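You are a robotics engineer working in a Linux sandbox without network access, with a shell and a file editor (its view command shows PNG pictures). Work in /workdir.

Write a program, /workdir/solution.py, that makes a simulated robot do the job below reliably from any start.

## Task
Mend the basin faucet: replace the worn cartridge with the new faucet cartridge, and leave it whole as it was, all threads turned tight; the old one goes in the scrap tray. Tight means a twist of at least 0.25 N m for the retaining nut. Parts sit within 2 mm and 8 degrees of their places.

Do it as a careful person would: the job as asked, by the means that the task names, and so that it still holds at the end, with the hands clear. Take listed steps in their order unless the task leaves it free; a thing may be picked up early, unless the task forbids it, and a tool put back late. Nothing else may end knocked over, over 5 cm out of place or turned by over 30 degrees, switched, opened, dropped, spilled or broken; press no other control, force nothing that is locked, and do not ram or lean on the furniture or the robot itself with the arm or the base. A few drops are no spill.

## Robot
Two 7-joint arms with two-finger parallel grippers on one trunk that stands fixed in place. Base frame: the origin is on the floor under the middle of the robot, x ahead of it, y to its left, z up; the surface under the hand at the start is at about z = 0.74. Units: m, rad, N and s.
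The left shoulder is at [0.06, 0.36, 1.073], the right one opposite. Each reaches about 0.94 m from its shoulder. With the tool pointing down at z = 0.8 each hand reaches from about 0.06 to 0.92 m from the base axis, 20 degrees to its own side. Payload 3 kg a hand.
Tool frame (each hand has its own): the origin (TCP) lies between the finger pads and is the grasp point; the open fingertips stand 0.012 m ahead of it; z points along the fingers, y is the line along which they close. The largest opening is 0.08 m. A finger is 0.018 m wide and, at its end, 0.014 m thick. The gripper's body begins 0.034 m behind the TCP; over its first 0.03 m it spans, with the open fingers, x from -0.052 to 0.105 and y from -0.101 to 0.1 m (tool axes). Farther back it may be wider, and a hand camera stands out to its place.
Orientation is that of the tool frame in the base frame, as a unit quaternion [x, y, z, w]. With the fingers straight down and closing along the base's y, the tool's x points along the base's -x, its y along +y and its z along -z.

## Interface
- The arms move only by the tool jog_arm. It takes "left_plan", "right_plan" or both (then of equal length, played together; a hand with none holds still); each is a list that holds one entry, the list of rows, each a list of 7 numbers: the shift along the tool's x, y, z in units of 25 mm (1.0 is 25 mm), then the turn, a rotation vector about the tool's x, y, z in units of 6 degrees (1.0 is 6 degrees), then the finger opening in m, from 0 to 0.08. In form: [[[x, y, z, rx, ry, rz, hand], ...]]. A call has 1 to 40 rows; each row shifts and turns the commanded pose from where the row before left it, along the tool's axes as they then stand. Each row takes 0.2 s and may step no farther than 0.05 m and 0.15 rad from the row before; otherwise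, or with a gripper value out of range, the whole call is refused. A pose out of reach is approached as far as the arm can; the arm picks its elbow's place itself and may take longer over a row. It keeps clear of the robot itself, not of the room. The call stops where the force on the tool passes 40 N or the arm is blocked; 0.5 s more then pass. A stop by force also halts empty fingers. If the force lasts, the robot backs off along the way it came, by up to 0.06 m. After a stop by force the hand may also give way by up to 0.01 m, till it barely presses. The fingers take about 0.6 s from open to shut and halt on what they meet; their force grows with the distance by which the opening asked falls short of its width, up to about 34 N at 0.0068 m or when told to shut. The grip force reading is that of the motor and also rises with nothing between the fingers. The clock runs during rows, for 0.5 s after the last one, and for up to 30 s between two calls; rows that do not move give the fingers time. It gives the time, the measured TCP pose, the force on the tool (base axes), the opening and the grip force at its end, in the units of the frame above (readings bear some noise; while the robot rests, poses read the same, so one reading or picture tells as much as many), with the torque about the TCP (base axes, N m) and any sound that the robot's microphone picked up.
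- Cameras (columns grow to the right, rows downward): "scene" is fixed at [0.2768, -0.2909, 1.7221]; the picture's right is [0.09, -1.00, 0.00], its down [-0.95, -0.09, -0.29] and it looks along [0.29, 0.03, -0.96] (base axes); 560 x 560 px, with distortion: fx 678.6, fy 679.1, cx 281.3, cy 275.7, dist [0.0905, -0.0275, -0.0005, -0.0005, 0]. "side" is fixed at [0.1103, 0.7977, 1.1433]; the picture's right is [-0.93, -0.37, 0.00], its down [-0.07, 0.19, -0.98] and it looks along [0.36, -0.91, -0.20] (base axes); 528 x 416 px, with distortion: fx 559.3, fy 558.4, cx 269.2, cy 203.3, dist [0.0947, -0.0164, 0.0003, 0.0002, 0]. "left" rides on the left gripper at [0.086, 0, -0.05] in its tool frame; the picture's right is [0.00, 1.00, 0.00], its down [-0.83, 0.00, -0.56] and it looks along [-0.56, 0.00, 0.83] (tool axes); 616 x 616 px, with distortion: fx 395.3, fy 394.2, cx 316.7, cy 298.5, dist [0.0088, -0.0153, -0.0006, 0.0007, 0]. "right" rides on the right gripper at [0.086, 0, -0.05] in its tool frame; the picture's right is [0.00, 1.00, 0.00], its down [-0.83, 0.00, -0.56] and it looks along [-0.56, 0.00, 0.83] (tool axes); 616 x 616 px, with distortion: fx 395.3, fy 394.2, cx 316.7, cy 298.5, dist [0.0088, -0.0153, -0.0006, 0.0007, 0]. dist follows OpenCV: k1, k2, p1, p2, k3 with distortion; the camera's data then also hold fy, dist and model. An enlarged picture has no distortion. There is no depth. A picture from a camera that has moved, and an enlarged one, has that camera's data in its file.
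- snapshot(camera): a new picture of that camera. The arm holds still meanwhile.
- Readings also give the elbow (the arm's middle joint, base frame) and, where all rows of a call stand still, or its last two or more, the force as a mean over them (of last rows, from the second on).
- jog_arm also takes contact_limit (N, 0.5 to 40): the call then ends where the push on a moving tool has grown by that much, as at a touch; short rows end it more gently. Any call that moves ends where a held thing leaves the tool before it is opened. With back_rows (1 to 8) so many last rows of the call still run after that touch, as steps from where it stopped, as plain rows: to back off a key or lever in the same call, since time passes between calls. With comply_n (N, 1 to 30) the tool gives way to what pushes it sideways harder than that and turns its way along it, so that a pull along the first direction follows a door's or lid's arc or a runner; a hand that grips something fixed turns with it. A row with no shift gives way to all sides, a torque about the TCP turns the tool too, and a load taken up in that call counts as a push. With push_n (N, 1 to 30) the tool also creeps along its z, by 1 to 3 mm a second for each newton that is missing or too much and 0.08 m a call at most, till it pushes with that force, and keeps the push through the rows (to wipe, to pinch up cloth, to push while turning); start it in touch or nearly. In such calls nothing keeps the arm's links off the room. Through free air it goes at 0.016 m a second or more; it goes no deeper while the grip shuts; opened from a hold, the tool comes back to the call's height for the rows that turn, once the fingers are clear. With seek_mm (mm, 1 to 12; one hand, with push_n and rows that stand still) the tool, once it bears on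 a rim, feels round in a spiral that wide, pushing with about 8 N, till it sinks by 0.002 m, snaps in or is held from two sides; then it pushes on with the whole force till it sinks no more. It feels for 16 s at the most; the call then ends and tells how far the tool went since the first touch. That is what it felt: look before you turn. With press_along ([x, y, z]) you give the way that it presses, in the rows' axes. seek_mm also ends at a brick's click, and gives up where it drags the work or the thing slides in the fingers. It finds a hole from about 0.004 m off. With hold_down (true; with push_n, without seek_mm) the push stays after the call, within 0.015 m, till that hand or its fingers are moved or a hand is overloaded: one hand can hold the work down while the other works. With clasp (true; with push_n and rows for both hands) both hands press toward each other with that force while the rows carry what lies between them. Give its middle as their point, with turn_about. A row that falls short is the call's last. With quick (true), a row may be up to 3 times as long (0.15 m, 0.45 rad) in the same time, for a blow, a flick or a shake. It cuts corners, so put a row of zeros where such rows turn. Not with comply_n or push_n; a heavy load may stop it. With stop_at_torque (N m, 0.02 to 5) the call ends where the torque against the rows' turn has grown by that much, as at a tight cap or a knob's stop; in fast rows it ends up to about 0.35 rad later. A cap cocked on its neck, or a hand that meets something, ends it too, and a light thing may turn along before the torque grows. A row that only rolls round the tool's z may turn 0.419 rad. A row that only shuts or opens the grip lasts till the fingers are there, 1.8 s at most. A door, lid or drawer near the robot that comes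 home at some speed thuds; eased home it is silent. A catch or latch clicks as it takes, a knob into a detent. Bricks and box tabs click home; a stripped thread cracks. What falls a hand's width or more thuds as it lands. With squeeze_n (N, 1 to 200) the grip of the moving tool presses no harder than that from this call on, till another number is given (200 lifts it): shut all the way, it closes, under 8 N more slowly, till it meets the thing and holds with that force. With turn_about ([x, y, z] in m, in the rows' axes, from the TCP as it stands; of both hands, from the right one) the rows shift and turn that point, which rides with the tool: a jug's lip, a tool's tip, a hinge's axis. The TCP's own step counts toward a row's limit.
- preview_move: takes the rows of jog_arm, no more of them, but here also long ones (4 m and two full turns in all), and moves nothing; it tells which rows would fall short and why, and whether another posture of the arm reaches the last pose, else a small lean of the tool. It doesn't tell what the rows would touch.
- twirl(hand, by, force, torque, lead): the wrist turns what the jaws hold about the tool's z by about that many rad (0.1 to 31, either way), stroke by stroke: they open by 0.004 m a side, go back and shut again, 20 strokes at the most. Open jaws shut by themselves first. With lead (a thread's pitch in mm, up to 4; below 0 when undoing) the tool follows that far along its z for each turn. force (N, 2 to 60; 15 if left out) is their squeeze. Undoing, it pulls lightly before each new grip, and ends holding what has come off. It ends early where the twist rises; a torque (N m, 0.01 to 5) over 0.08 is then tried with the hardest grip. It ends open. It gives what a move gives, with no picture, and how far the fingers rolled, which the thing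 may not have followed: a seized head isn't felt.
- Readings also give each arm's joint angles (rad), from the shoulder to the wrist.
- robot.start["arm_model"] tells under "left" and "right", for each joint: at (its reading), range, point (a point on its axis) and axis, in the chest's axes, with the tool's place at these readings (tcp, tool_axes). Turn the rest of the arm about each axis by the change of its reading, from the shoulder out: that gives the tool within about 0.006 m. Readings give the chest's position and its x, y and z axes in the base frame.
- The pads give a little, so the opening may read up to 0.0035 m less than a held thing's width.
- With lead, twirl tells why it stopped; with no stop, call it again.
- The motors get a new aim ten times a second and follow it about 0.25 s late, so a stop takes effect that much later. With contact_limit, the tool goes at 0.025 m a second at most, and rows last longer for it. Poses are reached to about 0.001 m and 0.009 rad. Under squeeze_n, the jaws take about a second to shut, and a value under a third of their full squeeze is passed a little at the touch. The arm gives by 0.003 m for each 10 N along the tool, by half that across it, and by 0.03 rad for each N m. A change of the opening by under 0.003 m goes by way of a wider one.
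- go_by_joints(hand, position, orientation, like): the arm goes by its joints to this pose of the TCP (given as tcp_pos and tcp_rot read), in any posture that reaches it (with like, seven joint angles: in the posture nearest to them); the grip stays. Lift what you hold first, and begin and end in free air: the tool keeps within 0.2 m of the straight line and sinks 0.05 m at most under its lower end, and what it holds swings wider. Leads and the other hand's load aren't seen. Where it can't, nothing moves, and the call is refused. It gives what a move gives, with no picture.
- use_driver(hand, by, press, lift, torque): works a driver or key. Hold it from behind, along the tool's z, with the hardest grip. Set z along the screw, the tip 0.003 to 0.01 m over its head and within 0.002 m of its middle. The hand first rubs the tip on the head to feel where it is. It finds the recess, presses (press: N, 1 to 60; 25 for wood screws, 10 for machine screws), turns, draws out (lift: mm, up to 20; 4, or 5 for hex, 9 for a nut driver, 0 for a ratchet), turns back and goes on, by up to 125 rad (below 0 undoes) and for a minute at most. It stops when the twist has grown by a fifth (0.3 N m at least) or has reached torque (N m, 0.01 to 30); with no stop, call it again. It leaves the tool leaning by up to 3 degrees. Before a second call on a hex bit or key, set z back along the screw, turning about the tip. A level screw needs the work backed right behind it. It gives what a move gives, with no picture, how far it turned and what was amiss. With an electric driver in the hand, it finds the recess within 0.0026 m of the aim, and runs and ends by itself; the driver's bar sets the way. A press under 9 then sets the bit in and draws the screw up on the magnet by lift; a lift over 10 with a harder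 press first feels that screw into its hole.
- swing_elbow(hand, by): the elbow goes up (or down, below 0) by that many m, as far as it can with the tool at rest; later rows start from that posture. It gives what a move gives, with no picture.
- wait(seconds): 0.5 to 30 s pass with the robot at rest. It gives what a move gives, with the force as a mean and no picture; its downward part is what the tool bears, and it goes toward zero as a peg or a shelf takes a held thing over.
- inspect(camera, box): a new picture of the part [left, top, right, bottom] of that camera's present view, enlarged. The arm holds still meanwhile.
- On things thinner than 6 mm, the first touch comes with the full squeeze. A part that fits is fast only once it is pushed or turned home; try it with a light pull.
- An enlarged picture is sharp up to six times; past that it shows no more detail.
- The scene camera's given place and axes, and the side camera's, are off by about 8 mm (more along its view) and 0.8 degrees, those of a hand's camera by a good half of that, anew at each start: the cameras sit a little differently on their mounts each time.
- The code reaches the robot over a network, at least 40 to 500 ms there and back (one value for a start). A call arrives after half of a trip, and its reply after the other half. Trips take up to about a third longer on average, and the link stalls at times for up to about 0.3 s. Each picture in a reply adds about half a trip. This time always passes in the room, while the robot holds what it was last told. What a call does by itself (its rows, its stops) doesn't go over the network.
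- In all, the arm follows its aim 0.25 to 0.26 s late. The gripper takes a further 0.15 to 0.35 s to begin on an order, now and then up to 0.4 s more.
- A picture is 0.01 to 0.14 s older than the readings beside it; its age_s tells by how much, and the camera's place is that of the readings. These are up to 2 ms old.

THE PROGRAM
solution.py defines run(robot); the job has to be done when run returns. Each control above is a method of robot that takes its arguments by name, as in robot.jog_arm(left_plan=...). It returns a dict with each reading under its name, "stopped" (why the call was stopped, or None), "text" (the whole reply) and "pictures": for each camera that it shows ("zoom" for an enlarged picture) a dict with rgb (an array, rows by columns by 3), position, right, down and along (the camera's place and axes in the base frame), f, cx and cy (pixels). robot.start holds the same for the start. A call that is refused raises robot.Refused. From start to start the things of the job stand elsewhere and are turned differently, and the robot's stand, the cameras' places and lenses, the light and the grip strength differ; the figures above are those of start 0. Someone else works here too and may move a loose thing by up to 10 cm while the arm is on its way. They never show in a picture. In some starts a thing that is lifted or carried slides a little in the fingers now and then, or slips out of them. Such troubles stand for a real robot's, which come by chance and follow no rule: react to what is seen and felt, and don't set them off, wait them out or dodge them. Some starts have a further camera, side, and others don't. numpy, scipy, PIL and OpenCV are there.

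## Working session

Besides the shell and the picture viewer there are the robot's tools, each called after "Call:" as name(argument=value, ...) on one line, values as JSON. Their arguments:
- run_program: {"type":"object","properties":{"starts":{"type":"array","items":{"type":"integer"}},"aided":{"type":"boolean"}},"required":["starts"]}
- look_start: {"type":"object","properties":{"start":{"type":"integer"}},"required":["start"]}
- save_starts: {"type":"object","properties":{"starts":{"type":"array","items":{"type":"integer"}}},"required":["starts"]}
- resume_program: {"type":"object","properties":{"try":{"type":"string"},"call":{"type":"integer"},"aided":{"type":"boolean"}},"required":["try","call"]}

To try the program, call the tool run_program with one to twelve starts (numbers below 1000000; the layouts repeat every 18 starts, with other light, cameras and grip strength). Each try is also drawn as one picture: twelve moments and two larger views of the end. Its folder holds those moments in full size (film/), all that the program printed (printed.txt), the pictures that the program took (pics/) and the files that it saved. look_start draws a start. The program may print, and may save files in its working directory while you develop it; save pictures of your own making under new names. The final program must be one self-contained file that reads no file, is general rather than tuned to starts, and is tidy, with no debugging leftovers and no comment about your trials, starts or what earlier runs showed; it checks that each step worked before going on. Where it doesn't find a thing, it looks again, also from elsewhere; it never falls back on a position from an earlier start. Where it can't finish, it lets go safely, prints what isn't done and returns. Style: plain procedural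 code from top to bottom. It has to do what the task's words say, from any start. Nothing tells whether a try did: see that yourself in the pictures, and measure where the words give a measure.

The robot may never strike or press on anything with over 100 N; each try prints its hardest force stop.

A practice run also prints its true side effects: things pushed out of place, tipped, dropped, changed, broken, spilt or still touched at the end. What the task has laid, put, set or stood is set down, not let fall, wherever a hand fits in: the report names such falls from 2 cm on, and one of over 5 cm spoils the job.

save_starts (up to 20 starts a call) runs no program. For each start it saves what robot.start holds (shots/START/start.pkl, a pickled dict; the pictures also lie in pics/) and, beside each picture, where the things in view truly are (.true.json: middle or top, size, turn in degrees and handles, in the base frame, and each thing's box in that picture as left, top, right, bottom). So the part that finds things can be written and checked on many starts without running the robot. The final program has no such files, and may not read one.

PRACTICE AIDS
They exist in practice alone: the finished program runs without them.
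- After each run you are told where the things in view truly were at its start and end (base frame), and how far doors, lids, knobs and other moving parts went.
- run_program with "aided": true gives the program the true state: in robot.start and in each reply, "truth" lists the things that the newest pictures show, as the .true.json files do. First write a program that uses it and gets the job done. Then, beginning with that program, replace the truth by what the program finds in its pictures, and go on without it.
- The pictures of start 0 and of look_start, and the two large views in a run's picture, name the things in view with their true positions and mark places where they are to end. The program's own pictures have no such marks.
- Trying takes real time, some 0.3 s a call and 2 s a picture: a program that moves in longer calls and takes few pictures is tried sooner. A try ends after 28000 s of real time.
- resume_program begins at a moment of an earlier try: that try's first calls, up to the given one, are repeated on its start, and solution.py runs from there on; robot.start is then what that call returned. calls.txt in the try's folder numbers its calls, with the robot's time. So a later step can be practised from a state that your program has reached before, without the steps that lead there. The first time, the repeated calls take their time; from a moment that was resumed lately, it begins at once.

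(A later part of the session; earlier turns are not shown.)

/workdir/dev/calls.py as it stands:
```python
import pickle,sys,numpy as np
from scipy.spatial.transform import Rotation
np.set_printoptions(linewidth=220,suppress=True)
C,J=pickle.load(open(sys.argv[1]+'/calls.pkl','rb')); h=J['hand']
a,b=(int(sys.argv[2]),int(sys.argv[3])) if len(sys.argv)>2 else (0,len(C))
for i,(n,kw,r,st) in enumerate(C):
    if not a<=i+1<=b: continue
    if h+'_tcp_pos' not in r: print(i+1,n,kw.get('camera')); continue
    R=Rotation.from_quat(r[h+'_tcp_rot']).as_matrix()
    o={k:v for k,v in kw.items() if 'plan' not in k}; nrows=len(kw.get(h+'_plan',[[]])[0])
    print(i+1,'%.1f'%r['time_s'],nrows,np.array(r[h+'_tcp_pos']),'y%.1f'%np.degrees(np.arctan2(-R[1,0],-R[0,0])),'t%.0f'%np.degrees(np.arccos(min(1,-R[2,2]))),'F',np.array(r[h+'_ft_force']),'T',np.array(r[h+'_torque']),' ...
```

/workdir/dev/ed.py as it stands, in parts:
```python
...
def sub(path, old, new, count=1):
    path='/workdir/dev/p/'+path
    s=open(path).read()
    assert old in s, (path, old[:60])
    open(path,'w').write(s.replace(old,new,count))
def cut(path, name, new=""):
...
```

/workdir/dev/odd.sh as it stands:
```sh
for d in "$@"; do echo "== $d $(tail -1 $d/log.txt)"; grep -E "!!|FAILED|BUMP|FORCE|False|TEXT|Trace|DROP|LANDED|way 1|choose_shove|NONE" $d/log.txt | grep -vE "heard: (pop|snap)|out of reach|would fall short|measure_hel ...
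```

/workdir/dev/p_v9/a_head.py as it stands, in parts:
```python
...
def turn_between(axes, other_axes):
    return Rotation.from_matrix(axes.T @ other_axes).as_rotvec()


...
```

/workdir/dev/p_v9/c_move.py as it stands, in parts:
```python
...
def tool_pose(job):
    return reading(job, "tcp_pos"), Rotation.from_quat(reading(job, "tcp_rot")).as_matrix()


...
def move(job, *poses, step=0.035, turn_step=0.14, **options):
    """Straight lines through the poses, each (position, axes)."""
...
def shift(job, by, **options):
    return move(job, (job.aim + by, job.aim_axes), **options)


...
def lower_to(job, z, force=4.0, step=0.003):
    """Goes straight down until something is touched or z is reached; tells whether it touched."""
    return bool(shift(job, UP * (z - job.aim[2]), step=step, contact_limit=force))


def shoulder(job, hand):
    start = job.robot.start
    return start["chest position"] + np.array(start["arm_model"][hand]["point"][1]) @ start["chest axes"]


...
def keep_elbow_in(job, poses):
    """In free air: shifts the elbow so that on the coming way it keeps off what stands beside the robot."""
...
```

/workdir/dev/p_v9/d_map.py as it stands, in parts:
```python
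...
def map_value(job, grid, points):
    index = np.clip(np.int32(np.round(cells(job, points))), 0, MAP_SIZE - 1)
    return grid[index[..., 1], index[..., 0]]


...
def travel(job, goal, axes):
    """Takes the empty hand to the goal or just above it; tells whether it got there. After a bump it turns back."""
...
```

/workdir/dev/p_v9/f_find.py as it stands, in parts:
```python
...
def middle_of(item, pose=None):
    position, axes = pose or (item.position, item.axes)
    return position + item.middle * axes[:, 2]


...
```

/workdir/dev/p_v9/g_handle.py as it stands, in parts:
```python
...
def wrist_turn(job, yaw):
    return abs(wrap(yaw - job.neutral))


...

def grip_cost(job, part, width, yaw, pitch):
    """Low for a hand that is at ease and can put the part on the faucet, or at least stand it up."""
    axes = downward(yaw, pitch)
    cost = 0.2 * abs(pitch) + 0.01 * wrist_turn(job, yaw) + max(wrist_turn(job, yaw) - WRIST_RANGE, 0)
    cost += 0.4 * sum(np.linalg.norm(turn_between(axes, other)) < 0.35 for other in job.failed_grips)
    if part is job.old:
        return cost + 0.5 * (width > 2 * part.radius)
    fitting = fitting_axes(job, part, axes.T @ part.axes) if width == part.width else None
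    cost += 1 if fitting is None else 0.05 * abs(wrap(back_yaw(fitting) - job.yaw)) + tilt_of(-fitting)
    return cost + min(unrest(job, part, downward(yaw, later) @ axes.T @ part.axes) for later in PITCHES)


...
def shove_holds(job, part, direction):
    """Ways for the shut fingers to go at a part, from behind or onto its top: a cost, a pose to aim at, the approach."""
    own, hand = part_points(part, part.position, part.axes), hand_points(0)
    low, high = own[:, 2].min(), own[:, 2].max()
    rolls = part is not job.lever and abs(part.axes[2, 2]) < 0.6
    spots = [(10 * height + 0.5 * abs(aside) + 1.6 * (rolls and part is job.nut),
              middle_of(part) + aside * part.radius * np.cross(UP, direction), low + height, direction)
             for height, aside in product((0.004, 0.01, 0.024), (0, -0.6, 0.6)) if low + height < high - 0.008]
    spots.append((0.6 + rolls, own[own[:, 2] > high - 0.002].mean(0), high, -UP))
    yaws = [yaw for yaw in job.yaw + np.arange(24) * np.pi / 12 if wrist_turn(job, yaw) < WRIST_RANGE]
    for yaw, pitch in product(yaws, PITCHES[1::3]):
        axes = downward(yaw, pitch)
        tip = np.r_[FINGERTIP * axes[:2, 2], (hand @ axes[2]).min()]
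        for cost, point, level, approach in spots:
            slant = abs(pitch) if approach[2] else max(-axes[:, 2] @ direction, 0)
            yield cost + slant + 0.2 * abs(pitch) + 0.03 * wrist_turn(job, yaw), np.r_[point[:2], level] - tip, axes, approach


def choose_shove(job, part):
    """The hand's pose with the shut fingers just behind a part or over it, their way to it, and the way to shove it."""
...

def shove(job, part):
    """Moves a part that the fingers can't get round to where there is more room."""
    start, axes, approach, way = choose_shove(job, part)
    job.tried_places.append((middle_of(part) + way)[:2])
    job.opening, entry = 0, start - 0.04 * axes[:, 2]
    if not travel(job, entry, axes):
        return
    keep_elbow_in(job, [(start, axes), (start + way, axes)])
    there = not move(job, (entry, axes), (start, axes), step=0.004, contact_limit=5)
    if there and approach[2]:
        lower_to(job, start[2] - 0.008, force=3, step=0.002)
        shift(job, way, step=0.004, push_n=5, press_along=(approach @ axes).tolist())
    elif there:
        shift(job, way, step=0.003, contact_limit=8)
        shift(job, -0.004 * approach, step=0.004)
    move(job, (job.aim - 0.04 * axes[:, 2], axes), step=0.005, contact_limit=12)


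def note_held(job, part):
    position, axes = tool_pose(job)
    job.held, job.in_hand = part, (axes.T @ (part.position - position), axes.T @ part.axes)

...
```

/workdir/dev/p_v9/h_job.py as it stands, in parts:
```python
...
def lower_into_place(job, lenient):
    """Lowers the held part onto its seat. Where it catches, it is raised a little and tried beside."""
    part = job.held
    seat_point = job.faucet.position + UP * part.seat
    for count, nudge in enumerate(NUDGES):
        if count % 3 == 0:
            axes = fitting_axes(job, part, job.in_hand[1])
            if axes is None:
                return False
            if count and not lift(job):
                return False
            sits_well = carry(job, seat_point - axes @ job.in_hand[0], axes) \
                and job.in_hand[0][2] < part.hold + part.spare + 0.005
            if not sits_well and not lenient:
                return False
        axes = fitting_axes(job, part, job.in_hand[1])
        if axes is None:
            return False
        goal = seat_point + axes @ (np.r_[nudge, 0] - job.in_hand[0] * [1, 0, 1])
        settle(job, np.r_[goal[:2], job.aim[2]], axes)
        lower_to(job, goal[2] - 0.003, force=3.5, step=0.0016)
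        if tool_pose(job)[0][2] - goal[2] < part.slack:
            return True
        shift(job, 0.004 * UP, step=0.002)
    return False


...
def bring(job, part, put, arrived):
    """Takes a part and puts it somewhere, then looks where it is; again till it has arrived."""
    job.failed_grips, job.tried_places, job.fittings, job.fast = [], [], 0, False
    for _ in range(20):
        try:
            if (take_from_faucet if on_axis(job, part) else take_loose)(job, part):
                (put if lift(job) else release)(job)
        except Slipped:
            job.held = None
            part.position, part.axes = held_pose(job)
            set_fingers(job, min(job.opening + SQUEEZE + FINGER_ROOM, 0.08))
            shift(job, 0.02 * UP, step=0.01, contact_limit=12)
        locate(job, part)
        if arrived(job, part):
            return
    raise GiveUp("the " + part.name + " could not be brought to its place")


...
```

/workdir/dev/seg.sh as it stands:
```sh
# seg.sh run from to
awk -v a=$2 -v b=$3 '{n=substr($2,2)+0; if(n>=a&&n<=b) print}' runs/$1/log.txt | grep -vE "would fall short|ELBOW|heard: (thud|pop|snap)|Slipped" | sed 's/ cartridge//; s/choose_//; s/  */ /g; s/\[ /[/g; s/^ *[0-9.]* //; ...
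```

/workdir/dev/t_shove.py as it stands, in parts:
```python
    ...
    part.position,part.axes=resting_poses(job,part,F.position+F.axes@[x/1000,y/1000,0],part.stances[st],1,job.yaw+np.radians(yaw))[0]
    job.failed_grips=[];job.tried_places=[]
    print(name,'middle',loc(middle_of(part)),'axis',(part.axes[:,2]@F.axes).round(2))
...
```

View /tmp/m.png

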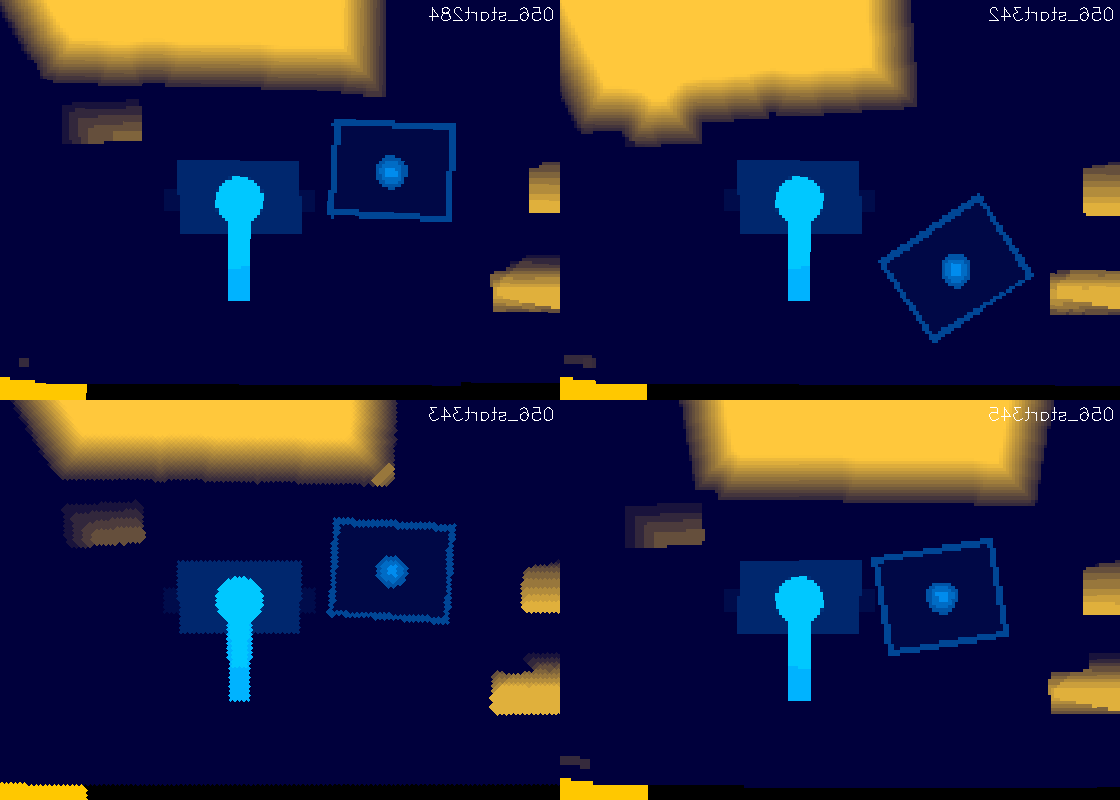

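```bash
cd /workdir && sh dev/seg.sh 056_start289 125 215 150; python dev/calls.py runs/056_start289 132 141; sh dev/seg.sh 053_start289 120 160 150 | head -12; cat dev/t_opt.py
```

```text
#127 find worn at [-34.4 -188.1 4. ] y1 t0 ERR [1. -0.1 -0.2] y0.1 T0
#127 bring DONE worn
#131 find new at [120.8 31. 0. ] y-140 t0 ERR [1. -0.2 -0.2] y0.1 T0
#131 grip NONE
#133 shove at [0.086 0.052 0.025] yaw -45 pitch -34 way [0.051 -0.021 0. ] 
#134 TEXT ['left hand out of reach, approached as far as the arm can: row 5 (row 5: the arm is stretched; short by 0.002 m and 0.105 rad)']
#135 TEXT ['left hand out of reach, approached as far as the arm can: row 4 (row 4: the arm is stretched; short by 0.004 m and 0.017 rad)']
#136 TEXT ['left hand out of reach, approached as far as the arm can: row 3 (row 3: the arm is stretched; short by 0.004 m and 0.017 rad)']
#139 take_loose FAILED
#143 find new at [121. 31.3 0. ] y-140 t0 ERR [1.1 -0.6 -0.2] y-0.0 T0
#143 grip NONE
#147 shove at [0.086 0.053 0.025] yaw -45 pitch -34 way [0.051 -0.021 0. ] 
#148 TEXT ['left hand out of reach, approached as far as the arm can: row 4 (row 4: the arm is stretched; short by 0.007 m and 0.087 rad)']
#150 TEXT ['left hand out of reach, approached as far as the arm can: row 14 (row 14: the arm is stretched; short by 0.005 m and 0.0 rad)']
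#151 TEXT ['left hand out of reach, approached as far as the arm can: row 5 (row 5: the arm is stretched; short by 0.005 m and 0.0 rad)']
#154 take_loose FAILED
#158 find new at [121.2 31.3 0. ] y-140 t0 ERR [0.9 -0.7 -0.2] y0.0 T0
#158 grip NONE
#162 shove at [0.086 0.053 0.025] yaw -45 pitch -34 way [0.051 -0.021 0. ] 
#163 TEXT ['left hand out of reach, approached as far as the arm can: row 4 (row 4: the arm is stretched; short by 0.006 m and 0.07 rad)']
#164 TEXT ['left hand out of reach, approached as far as the arm can: row 12 (row 12: the arm is stretched; short by 0.004 m and 0.0 rad)']
#165 TEXT ['left hand out of reach, approached as far as the arm can: row 8 (row 8: the arm is stretched; short by 0.004 m and 0.0 rad)']
#168 take_loose FAILED
#172 find new at [121.2 31.5 0. ] y-140 t0 ERR [1.1 -0.9 -0.2] y0.1 T0
#173 grip yaw 85 pitch 17 way 1 cost 1.47
#175 check_place True new at [121.3 30.4 0. ] y-140 t0 ERR [0.3 -0.2 -0.2] y0.1 T0
#181 check_place True new at [120.4 30.5 -0. ] y-140 t0 ERR [-0.1 -0.6 -0.2] y-0.6 T0
#183 lower_into_place False
#185 set_down [0.076 0.055 0.065] yaw 96 pitch 17
#187 measure_held True new at [73. 50.5 17.1] y-128 t1 ERR [0.3 0.7 -1.1] y-0.5 T0 inhand [13.9 -0.2 64.2]
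#191 TEXT ['left hand out of reach, approached as far as the arm can: row 17 (row 17: the arm is stretched; short by 0.004 m and 0.087 rad)']
#194 find new at [72.4 51.8 0. ] y-128 t0 ERR [0.6 0.2 -0.2] y-0.4 T0
#195 grip yaw -83 pitch 0 way 0 cost 0.01
#198 check_place True new at [73.5 51.8 0. ] y-128 t0 ERR [-0.2 -0.6 -0.2] y-0.4 T0
#202 check_place True new at [73.3 52. 0. ] y-128 t0 ERR [0.1 -0.5 -0.2] y-0.4 T0
#205 measure_held True new at [2.2 0. 109.3] y-1 t1 ERR [-0.1 -0.1 -0.9] y-0.6 T0 inhand [0.4 -0.1 66.4]
#207 lower_to new at [-0.8 1.2 92.1] y-0 t0 ERR [2.9 1.2 -18.1] y-0.2 T0
#210 lower_to new at [0.1 -0.4 69.6] y-0 t0
#210 lower_into_place True
#215 find_on_faucet True new at [0.2 -0.4 69.4] y0 t0 ERR [0. -0.4 -0.8] y-0.1 T0
#215 bring DONE new
132 preview_move None
133 preview_move None
134 262.6 16 [0.7456 0.1904 0.9226] y-11.9 t25 F [ 0.   0.  -0.9] T [-0.02 -0.03  0.02] w 0.0 E [0.37 0.28 1.1 ]  
135 264.1 21 [0.7438 0.19   0.9106] y-14.7 t26 F [ 0.4 -0.3  0.4] T [ 0.   -0.02  0.01] w 0.0 E [0.37 0.28 1.09] {'contact_limit': 5} 
136 265.3 21 [0.7425 0.1912 0.903 ] y-16.9 t27 F [0.3 0.3 0.3] T [-0.02  0.01  0.03] w 0.0 E [0.38 0.28 1.1 ] {'contact_limit': 5} 
137 269.7 19 [0.6915 0.1696 0.902 ] y-16.9 t27 F [ 1.2 -0.1 -0.9] T [0.   0.02 0.02] w 0.0 E [0.34 0.27 1.22] {'contact_limit': 8} 
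138 270.7 2 [0.6952 0.1716 0.9016] y-16.8 t27 F [-0.6  0.   0.1] T [ 0.03 -0.03 -0.01] w 0.0 E [0.34 0.27 1.21]  
139 272.9 8 [0.7117 0.1538 0.9349] y-44.9 t34 F [-0.4 -0.3 -0.5] T [ 0.    0.01 -0.02] w 0.0 E [0.36 0.24 1.13] {'contact_limit': 12} 
140 275.8 7 [0.7378 0.153  0.9222] y-33.6 t20 F [-0.2  0.   0.7] T [ 0.   -0.02  0.  ] w 0.0798 E [0.35 0.26 1.19]  
141 snapshot left
#126 find worn at [-35. -187.7 4. ] y1 t0 ERR [0.5 -0.5 0. ] y-1.0 T0
#126 bring DONE worn
#130 find new at [120.8 31.3 0. ] y-140 t0 ERR [0.6 -0.2 0. ] y-0.3 T0
#131 grip yaw 85 pitch 17 way 1 cost 1.47
#133 check_place True new at [121.2 31.7 0. ] y-140 t0 ERR [0.6 -0.8 0. ] y-0.3 T0
#139 check_place True new at [121.2 31.3 -0. ] y-140 t0 ERR [-0.7 -0.5 0. ] y-0.2 T0
#141 lower_into_place False
#143 set_down [0.074 0.054 0.066] yaw 96 pitch 17
#145 measure_held True new at [72.6 50. 18.1] y-128 t1 ERR [-0.2 0.3 0.1] y-0.5 T0 inhand [16.4 0.5 64.4]
#149 TEXT ['left hand out of reach, approached as far as the arm can: row 17 (row 17: the arm is stretched; short by 0.005 m and 0.105 rad)']
#152 find new at [73.9 51.3 0. ] y-129 t0 ERR [0.8 -0.5 0. ] y-0.9 T0
#153 grip yaw -84 pitch 0 way 0 cost 0.01
"""t_opt.py RUN call part: grip options at that moment"""
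exec(open('/workdir/dev/ds.py').read())
run,call,name=sys.argv[1],int(sys.argv[2]),sys.argv[3]
S,J=load_run('runs/'+run); s=[x for x in S if x.i>=call][0]; job=job_of(J,s); part=[p for p in job.parts if name in p.name][0]
job.failed_grips=[]; job.robot.start=pickle.load(open('shots/300/start.pkl','rb'))
print('at',s.i,((part.position-job.faucet.position)@job.faucet.axes*1000).round(),np.degrees(tilt_of(part.axes)))
around=surroundings(job,part); others=KDTree(around)
for k,place in enumerate(grip_places(job,part)):
    res=[]
    for o in grip_options(job,part,*place):
        room=grip_room(job,part,o,around)
        res.append((o.cost+400*(0.004-room)+(9 if room<=0.0005 else 0),o.cost,room,np.degrees(back_yaw(o.axes)),np.degrees(np.arcsin(o.axes[:,2]@heading(back_yaw(o.axes)))),o.way.any(),o.point[2]-job.table,wrist_has_room(job,o.point+o.way,o.axes)))
    res.sort(); print('place',k,len(res))
    for r in res[:4]: print('  total %.2f cost %.2f room %.4f yaw %.0f pitch %.0f way %d z %.4f wrist %d'%r)
```

```bash
cd /workdir && grep -A8 "^def wrist_has_room" dev/p_v8/d_map.py dev/p_v7/d_map.py | cut -d- -f2- | head -24; sh dev/odd.sh runs/052_start279; sh dev/seg.sh 056_start341 235 300 150; ls runs/052_start279
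```

```text
dev/p_v8/d_map.py:def wrist_has_room(job, position, axes):
    """Whether the wrist is well ahead of the shoulder there, and off what stands beside the robot."""
    wrist = position - 0.2 * axes[:, 2]
    return np.linalg.norm((wrist - shoulder(job, job.hand))[:2]) > 0.26 \
        and (wrist - job.top) @ job.outward < max((position - job.top) @ job.outward + 0.03, 0.13)


def reachable(job, position, axes):
    row = np.r_[(position - job.aim) @ job.aim_axes / 0.025, turn_between(job.aim_axes, axes) / np.radians(6), job.opening]
-
dev/p_v7/d_map.py:def wrist_has_room(job, position, axes):
    """Whether the wrist is well ahead of the shoulder there, and off what stands beside the robot."""
    wrist = position - 0.2 * axes[:, 2]
    return np.linalg.norm((wrist - shoulder(job, job.hand))[:2]) > 0.26 \
        and (wrist - job.top) @ job.outward < max((position - job.top) @ job.outward + 0.03, 0.13)


def reachable(job, position, axes):
    row = np.r_[(position - job.aim) @ job.aim_axes / 0.025, turn_between(job.aim_axes, axes) / np.radians(6), job.opening]
== runs/052_start279  726.9 #332 END
#52 measure_lever FAILED
#62 grip yaw 50 pitch 34 way 1 cost 4.03
#64 glide BUMP : the arm was blocked; the commanded pose is now the measured one
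#68 glide BUMP : the arm was blocked; the commanded pose is now the measured one
#70 take_loose FAILED
#77 grip yaw 50 pitch 34 way 1 cost 4.43
#78 glide BUMP : the arm was blocked (hand on something outside); the commanded pose is now the
#81 glide BUMP : the arm was blocked; the commanded pose is now the measured one
#83 take_loose FAILED
#92 grip yaw -130 pitch -29 way 1 cost 4.51
#236 lower_to lever at [0.2 -0.2 133.5] y-0 t0
#240 lower_to lever at [-0.2 -0.2 132.5] y0 t0
#245 measure_held True lever at [0.3 0.2 155.1] y0 t0 ERR [-0.4 -0.1 -0.3] y0.3 T1 inhand [-0.7 0.3 14. ]
#248 lower_to lever at [-0.9 -0.7 134.2] y-0 t0
#251 lower_to lever at [-0.1 -0.3 133.7] y0 t0
#254 lower_to lever at [-0.3 0.3 128.7] y0 t0
#259 measure_held True lever at [-0.1 -0. 154.4] y-0 t0 ERR [0.1 0.2 -1. ] y-0.2 T1 inhand [-0.7 0.1 14. ]
#261 lower_to lever at [0. -0.5 134. ] y-0 t0 ERR [-0. 0.7 -21.4] y-0.2 T1
#264 lower_to lever at [1.7 -0.4 136. ] y0 t0
#267 lower_to lever at [-1.6 0.5 133.7] y-0 t0
#268 lower_into_place False
#270 set_down [0.088 -0.096 0.014] yaw -54 pitch 0
#274 measure_held True lever at [87.8 -96.3 17.7] y-55 t1 ERR [0.2 -0.3 -0.7] y0.4 T0 inhand [-0.8 -0.1 13.9]
#287 find lever at [89.3 -96.3 -0.4] y-55 t0 ERR [-0.2 0.7 -0.8] y0.4 T0
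#288 grip yaw -55 pitch 0 way 0 cost 0.10
#292 check_place True lever at [89.1 -96. -0.4] y-55 t0 ERR [-0. 0.4 -0.8] y0.4 T0
#298 check_place True lever at [88.6 -96.3 -0.4] y-55 t0 ERR [0. -0.6 -0.8] y-0.6 T0
calls.txt
film.png
log.txt
printed.txt
solution.py
```

```bash
cd /workdir && sh dev/seg.sh 056_start341 300 331 150; for n in lever nut "new cartridge"; do echo $n; cat runs/04[4-9]*/log.txt runs/05*/log.txt 2>/dev/null | grep "lower_to $n at" | sed 's/.* at \[//; s/\].*//' | awk '{printf "%d\n", $3}' | sort -n | uniq -c | awk '{printf "%s:%s ", $2, $1}'; echo; done; for d in runs/05[236]*; do echo -n "$(basename $d | cut -c10-):$(grep -c 'lower_to lever' $d/log.txt)/$(grep -c 'lower_to new' $d/log.txt)/$(grep -c 'lower_to nut' $d/log.txt) "; done
```

```text
#303 measure_held True lever at [-0. -0.6 153.9] y0 t0 ERR [0. 0.8 -0.5] y0.2 T0 inhand [0.4 0.1 13.8]
#305 lower_to lever at [-0. 0.1 129.9] y0 t0 ERR [-0. 0.1 -24.5] y0.2 T0
#308 lower_to lever at [-0. -0.1 128.8] y0 t0
#311 lower_to lever at [-0.2 0. 130.5] y0 t0
#316 measure_held True lever at [0.4 -0.3 153.4] y0 t1 ERR [0.6 0.5 0. ] y0.3 T1 inhand [0.1 0.4 14.1]
#318 lower_to lever at [-0.2 -0.1 124.6] y-0 t0 ERR [1.2 0.3 -28.8] y0.1 T1
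#318 lower_into_place True
#321 press_lever_home True
#329 find_on_faucet True lever at [-0.2 0.1 124. ] y-0 t0 ERR [0.1 0. -0.4] y0.0 T0
#329 bring DONE lever
#331 END
lever
122:1 123:23 124:49 125:29 126:5 127:4 128:3 129:5 130:3 131:1 132:10 133:57 134:26 135:4 136:1 
nut
90:2 91:38 92:11 94:2 95:1 
new cartridge
68:2 69:15 70:33 71:2 74:2 75:1 78:2 82:1 83:1 84:1 85:1 89:1 90:5 91:9 92:9 93:2 
272:6/2/1 273:1/1/1 274:1/2/1 275:2/1/1 276:1/4/1 277:3/2/1 278:2/1/1 279:1/2/1 280:10/2/1 281:1/1/1 282:1/2/1 283:1/1/1 284:0/0/0 285:3/2/1 286:1/1/1 287:1/1/1 288:1/1/1 289:1/1/1 290:6/3/1 291:6/2/1 292:4/2/1 293:0/0/0 294:1/1/1 295:4/1/1 279:1/1/1 284:1/1/1 289:1/2/1 293:2/1/1 340:1/1/1 341:13/1/1 342:2/1/1 343:1/1/1 344:1/1/1 345:1/1/1 346:1/1/1 347:1/1/1 
```

```bash
cd /workdir && sh dev/seg.sh 052_start279 50 64 150; python - <<'E'
exec(open('dev/ed.py').read())
cut('d_map.py','wrist_has_room','''
def wrist_has_room(job, position, axes):
    """Whether the wrist is well ahead of the shoulder there, and off what stands beside the robot before the table."""
    wrist, far_end = position - np.outer([0.2, 0.3], axes[:, 2])
    leeway = 0.145 + 0.6 * min(map_value(job, job.edge_distance, far_end), 0.15)
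    return np.linalg.norm((wrist - shoulder(job, job.hand))[:2]) > 0.26 \\
        and (far_end - job.top) @ job.outward < max((position - job.top) @ job.outward + 0.045, leeway)
''')
sub('g_handle.py','''    cost += 0.4 * sum(np.linalg.norm(turn_between(axes, other)) < 0.35 for other in job.failed_grips)
''','''    cost += failed_before(job.failed_grips, axes)
''')
sub('g_handle.py','''def grip_cost(job''','''def failed_before(failures, axes):
    """A cost for turning the hand much as it was in earlier failures."""
    return 0.4 * sum(np.linalg.norm(turn_between(axes, other)) < 0.35 for other in failures)


def grip_cost(job''')
sub('g_handle.py','''        for cost, point, level, approach in spots:
            slant = abs(pitch) if approach[2] else max(-axes[:, 2] @ direction, 0)
            yield cost + slant + 0.2 * abs(pitch) + 0.03 * wrist_turn(job, yaw), np.r_[point[:2], level] - tip, axes, approach
''','''        strain = 0.2 * abs(pitch) + 0.03 * wrist_turn(job, yaw) + 3 * failed_before(job.failed_shoves, axes)
        for cost, point, level, approach in spots:
            slant = abs(pitch) if approach[2] else max(-axes[:, 2] @ direction, 0)
            yield cost + slant + strain, np.r_[point[:2], level] - tip, axes, approach
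''')
cut('g_handle.py','shove','''
def shove(job, part):
    """Moves a part that the fingers can't get round to where there is more room."""
    start, axes, approach, way = choose_shove(job, part)
    job.opening, entry = 0, start - 0.04 * axes[:, 2]
    job.failed_shoves.append(axes)
    if not travel(job, entry, axes) or np.linalg.norm((job.aim - entry)[:2]) > 0.01:
        return
    keep_elbow_in(job, [(start, axes), (start + way, axes)])
    move(job, (entry, axes), (start, axes), step=0.004, contact_limit=5)
    if np.linalg.norm(job.aim - start) < 0.004:
        job.failed_shoves.pop()
        job.tried_places.append((middle_of(part) + way)[:2])
        if approach[2]:
            lower_to(job, start[2] - 0.008, force=3, step=0.002)
            shift(job, way, step=0.004, push_n=5, press_along=(approach @ axes).tolist())
        else:
            shift(job, way, step=0.003, contact_limit=8)
            shift(job, -0.004 * approach, step=0.004)
    move(job, (job.aim - 0.04 * axes[:, 2], job.aim_axes), step=0.005, contact_limit=12)
''')
sub('h_job.py','job.failed_grips, job.tried_places, job.fittings, job.fast = [], [], 0, False','job.failed_grips, job.failed_shoves, job.tried_places, job.fittings, job.fast = [], [], [], 0, False')
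sub('h_job.py','''        lower_to(job, goal[2] - 0.003, force=3.5, step=0.0016)
        if tool_pose(job)[0][2] - goal[2] < part.slack:
''','''        lower_to(job, goal[2] - 0.003, force=3.5, step=0.0016)
        if 0 < tool_pose(job)[0][2] - goal[2] - part.slack < 0.0035:
            lower_to(job, goal[2] - 0.003, force=7, step=0.001)
        if tool_pose(job)[0][2] - goal[2] < part.slack:
''')
E
sed -i 's/job.failed_grips=\[\];job.tried_places=\[\]/job.failed_grips=[];job.failed_shoves=[];job.tried_places=[]/' dev/t_shove.py; cat dev/x_perch.py | head -50
```

```text
#52 measure_lever FAILED
#60 find lever at [101.4 8.8 25.7] y50 t176 ERR [-3.2 -3.7 25.3] y-0.4 T0
#62 grip yaw 50 pitch 34 way 1 cost 4.03
#64 glide BUMP : the arm was blocked; the commanded pose is now the measured one

# practice only: lets parts go near the faucet's top
_carry, _DROPS, _RNG = carry, {}, []


def carry(job, goal, axes):
    if not _RNG:
        _RNG.append(np.random.default_rng(int(job.robot.start["pictures"]["scene"]["rgb"].sum())))
    rng, part, key = _RNG[0], job.held, len(job.to_do)
    upright = tilt_of(held_pose(job)[1]) < 0.1 and tilt_of(-job.aim_axes) < 0.1
    if part is job.lever or not upright or _DROPS.get(key, 0) >= 2:
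        return _carry(job, goal, axes)
    _DROPS[key] = _DROPS.get(key, 0) + 1
    where = job.faucet.position + rng.uniform(0.002, 0.024 if _DROPS[key] == 1 else 0.04) * heading(job.yaw + np.pi + rng.uniform(-1.7, 1.7)) + UP * (0.15 if part is job.nut else 0.108)
    turn = axes if key < 4 else job.aim_axes
    turn = turn if tilt_of(-turn) < 0.1 else job.aim_axes
    glide(job, *route(job, where - turn @ job.in_hand[0], turn, 0.016))
    job.robot.jog_arm(**{job.hand + "_plan": [[[0, 0, 0, 0, 0, 0, min(0.08, float(reading(job, "grip_width")) + 0.002)]] * 3]})
    LOG("DROP", part.name, "from", ((held_pose(job)[0] - job.faucet.position) @ job.faucet.axes * 1000).round())
    for camera in (job.hand, "scene"):
        job.robot.snapshot(camera=camera)
        t = _truth(part.name)
        if t:
            LOG("LANDED", ((t[0] - job.faucet.position) @ job.faucet.axes * 1000).round(), "tilt %s" % t[2])
            break
    jog(job, [[0, 0, 0, 0, 0, 0, job.opening]])
    return _carry(job, goal, axes)
```

```bash
cd /workdir && sh dev/mk.sh dev/x_torture.py && python -c "import ast;ast.parse(open('solution.py').read())" && tail -3 dev/x_torture.py && cat dev/mk.sh && python dev/t_shove.py 10 11
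```

```text
CYCLES = 2
cd /workdir; cat dev/p/[a-y]_*.py "$@" dev/z_dev.py > solution.py; python3 -c "import ast;ast.parse(open('solution.py').read())"
[('lever', [72, 87, 0]), ('nut', [150, 64, 0]), ('worn cartridge', [16, -189, 4]), ('new cartridge', [173, -125, 0])]
lever middle [73, -28, 21] axis [-0.84  0.54  0.  ]
   shove from [33, -35, 39] yaw 90 pitch -34  way [110.  -0.] (2+5 s)
   grip cost 2.27 way 0 (0 s)
```

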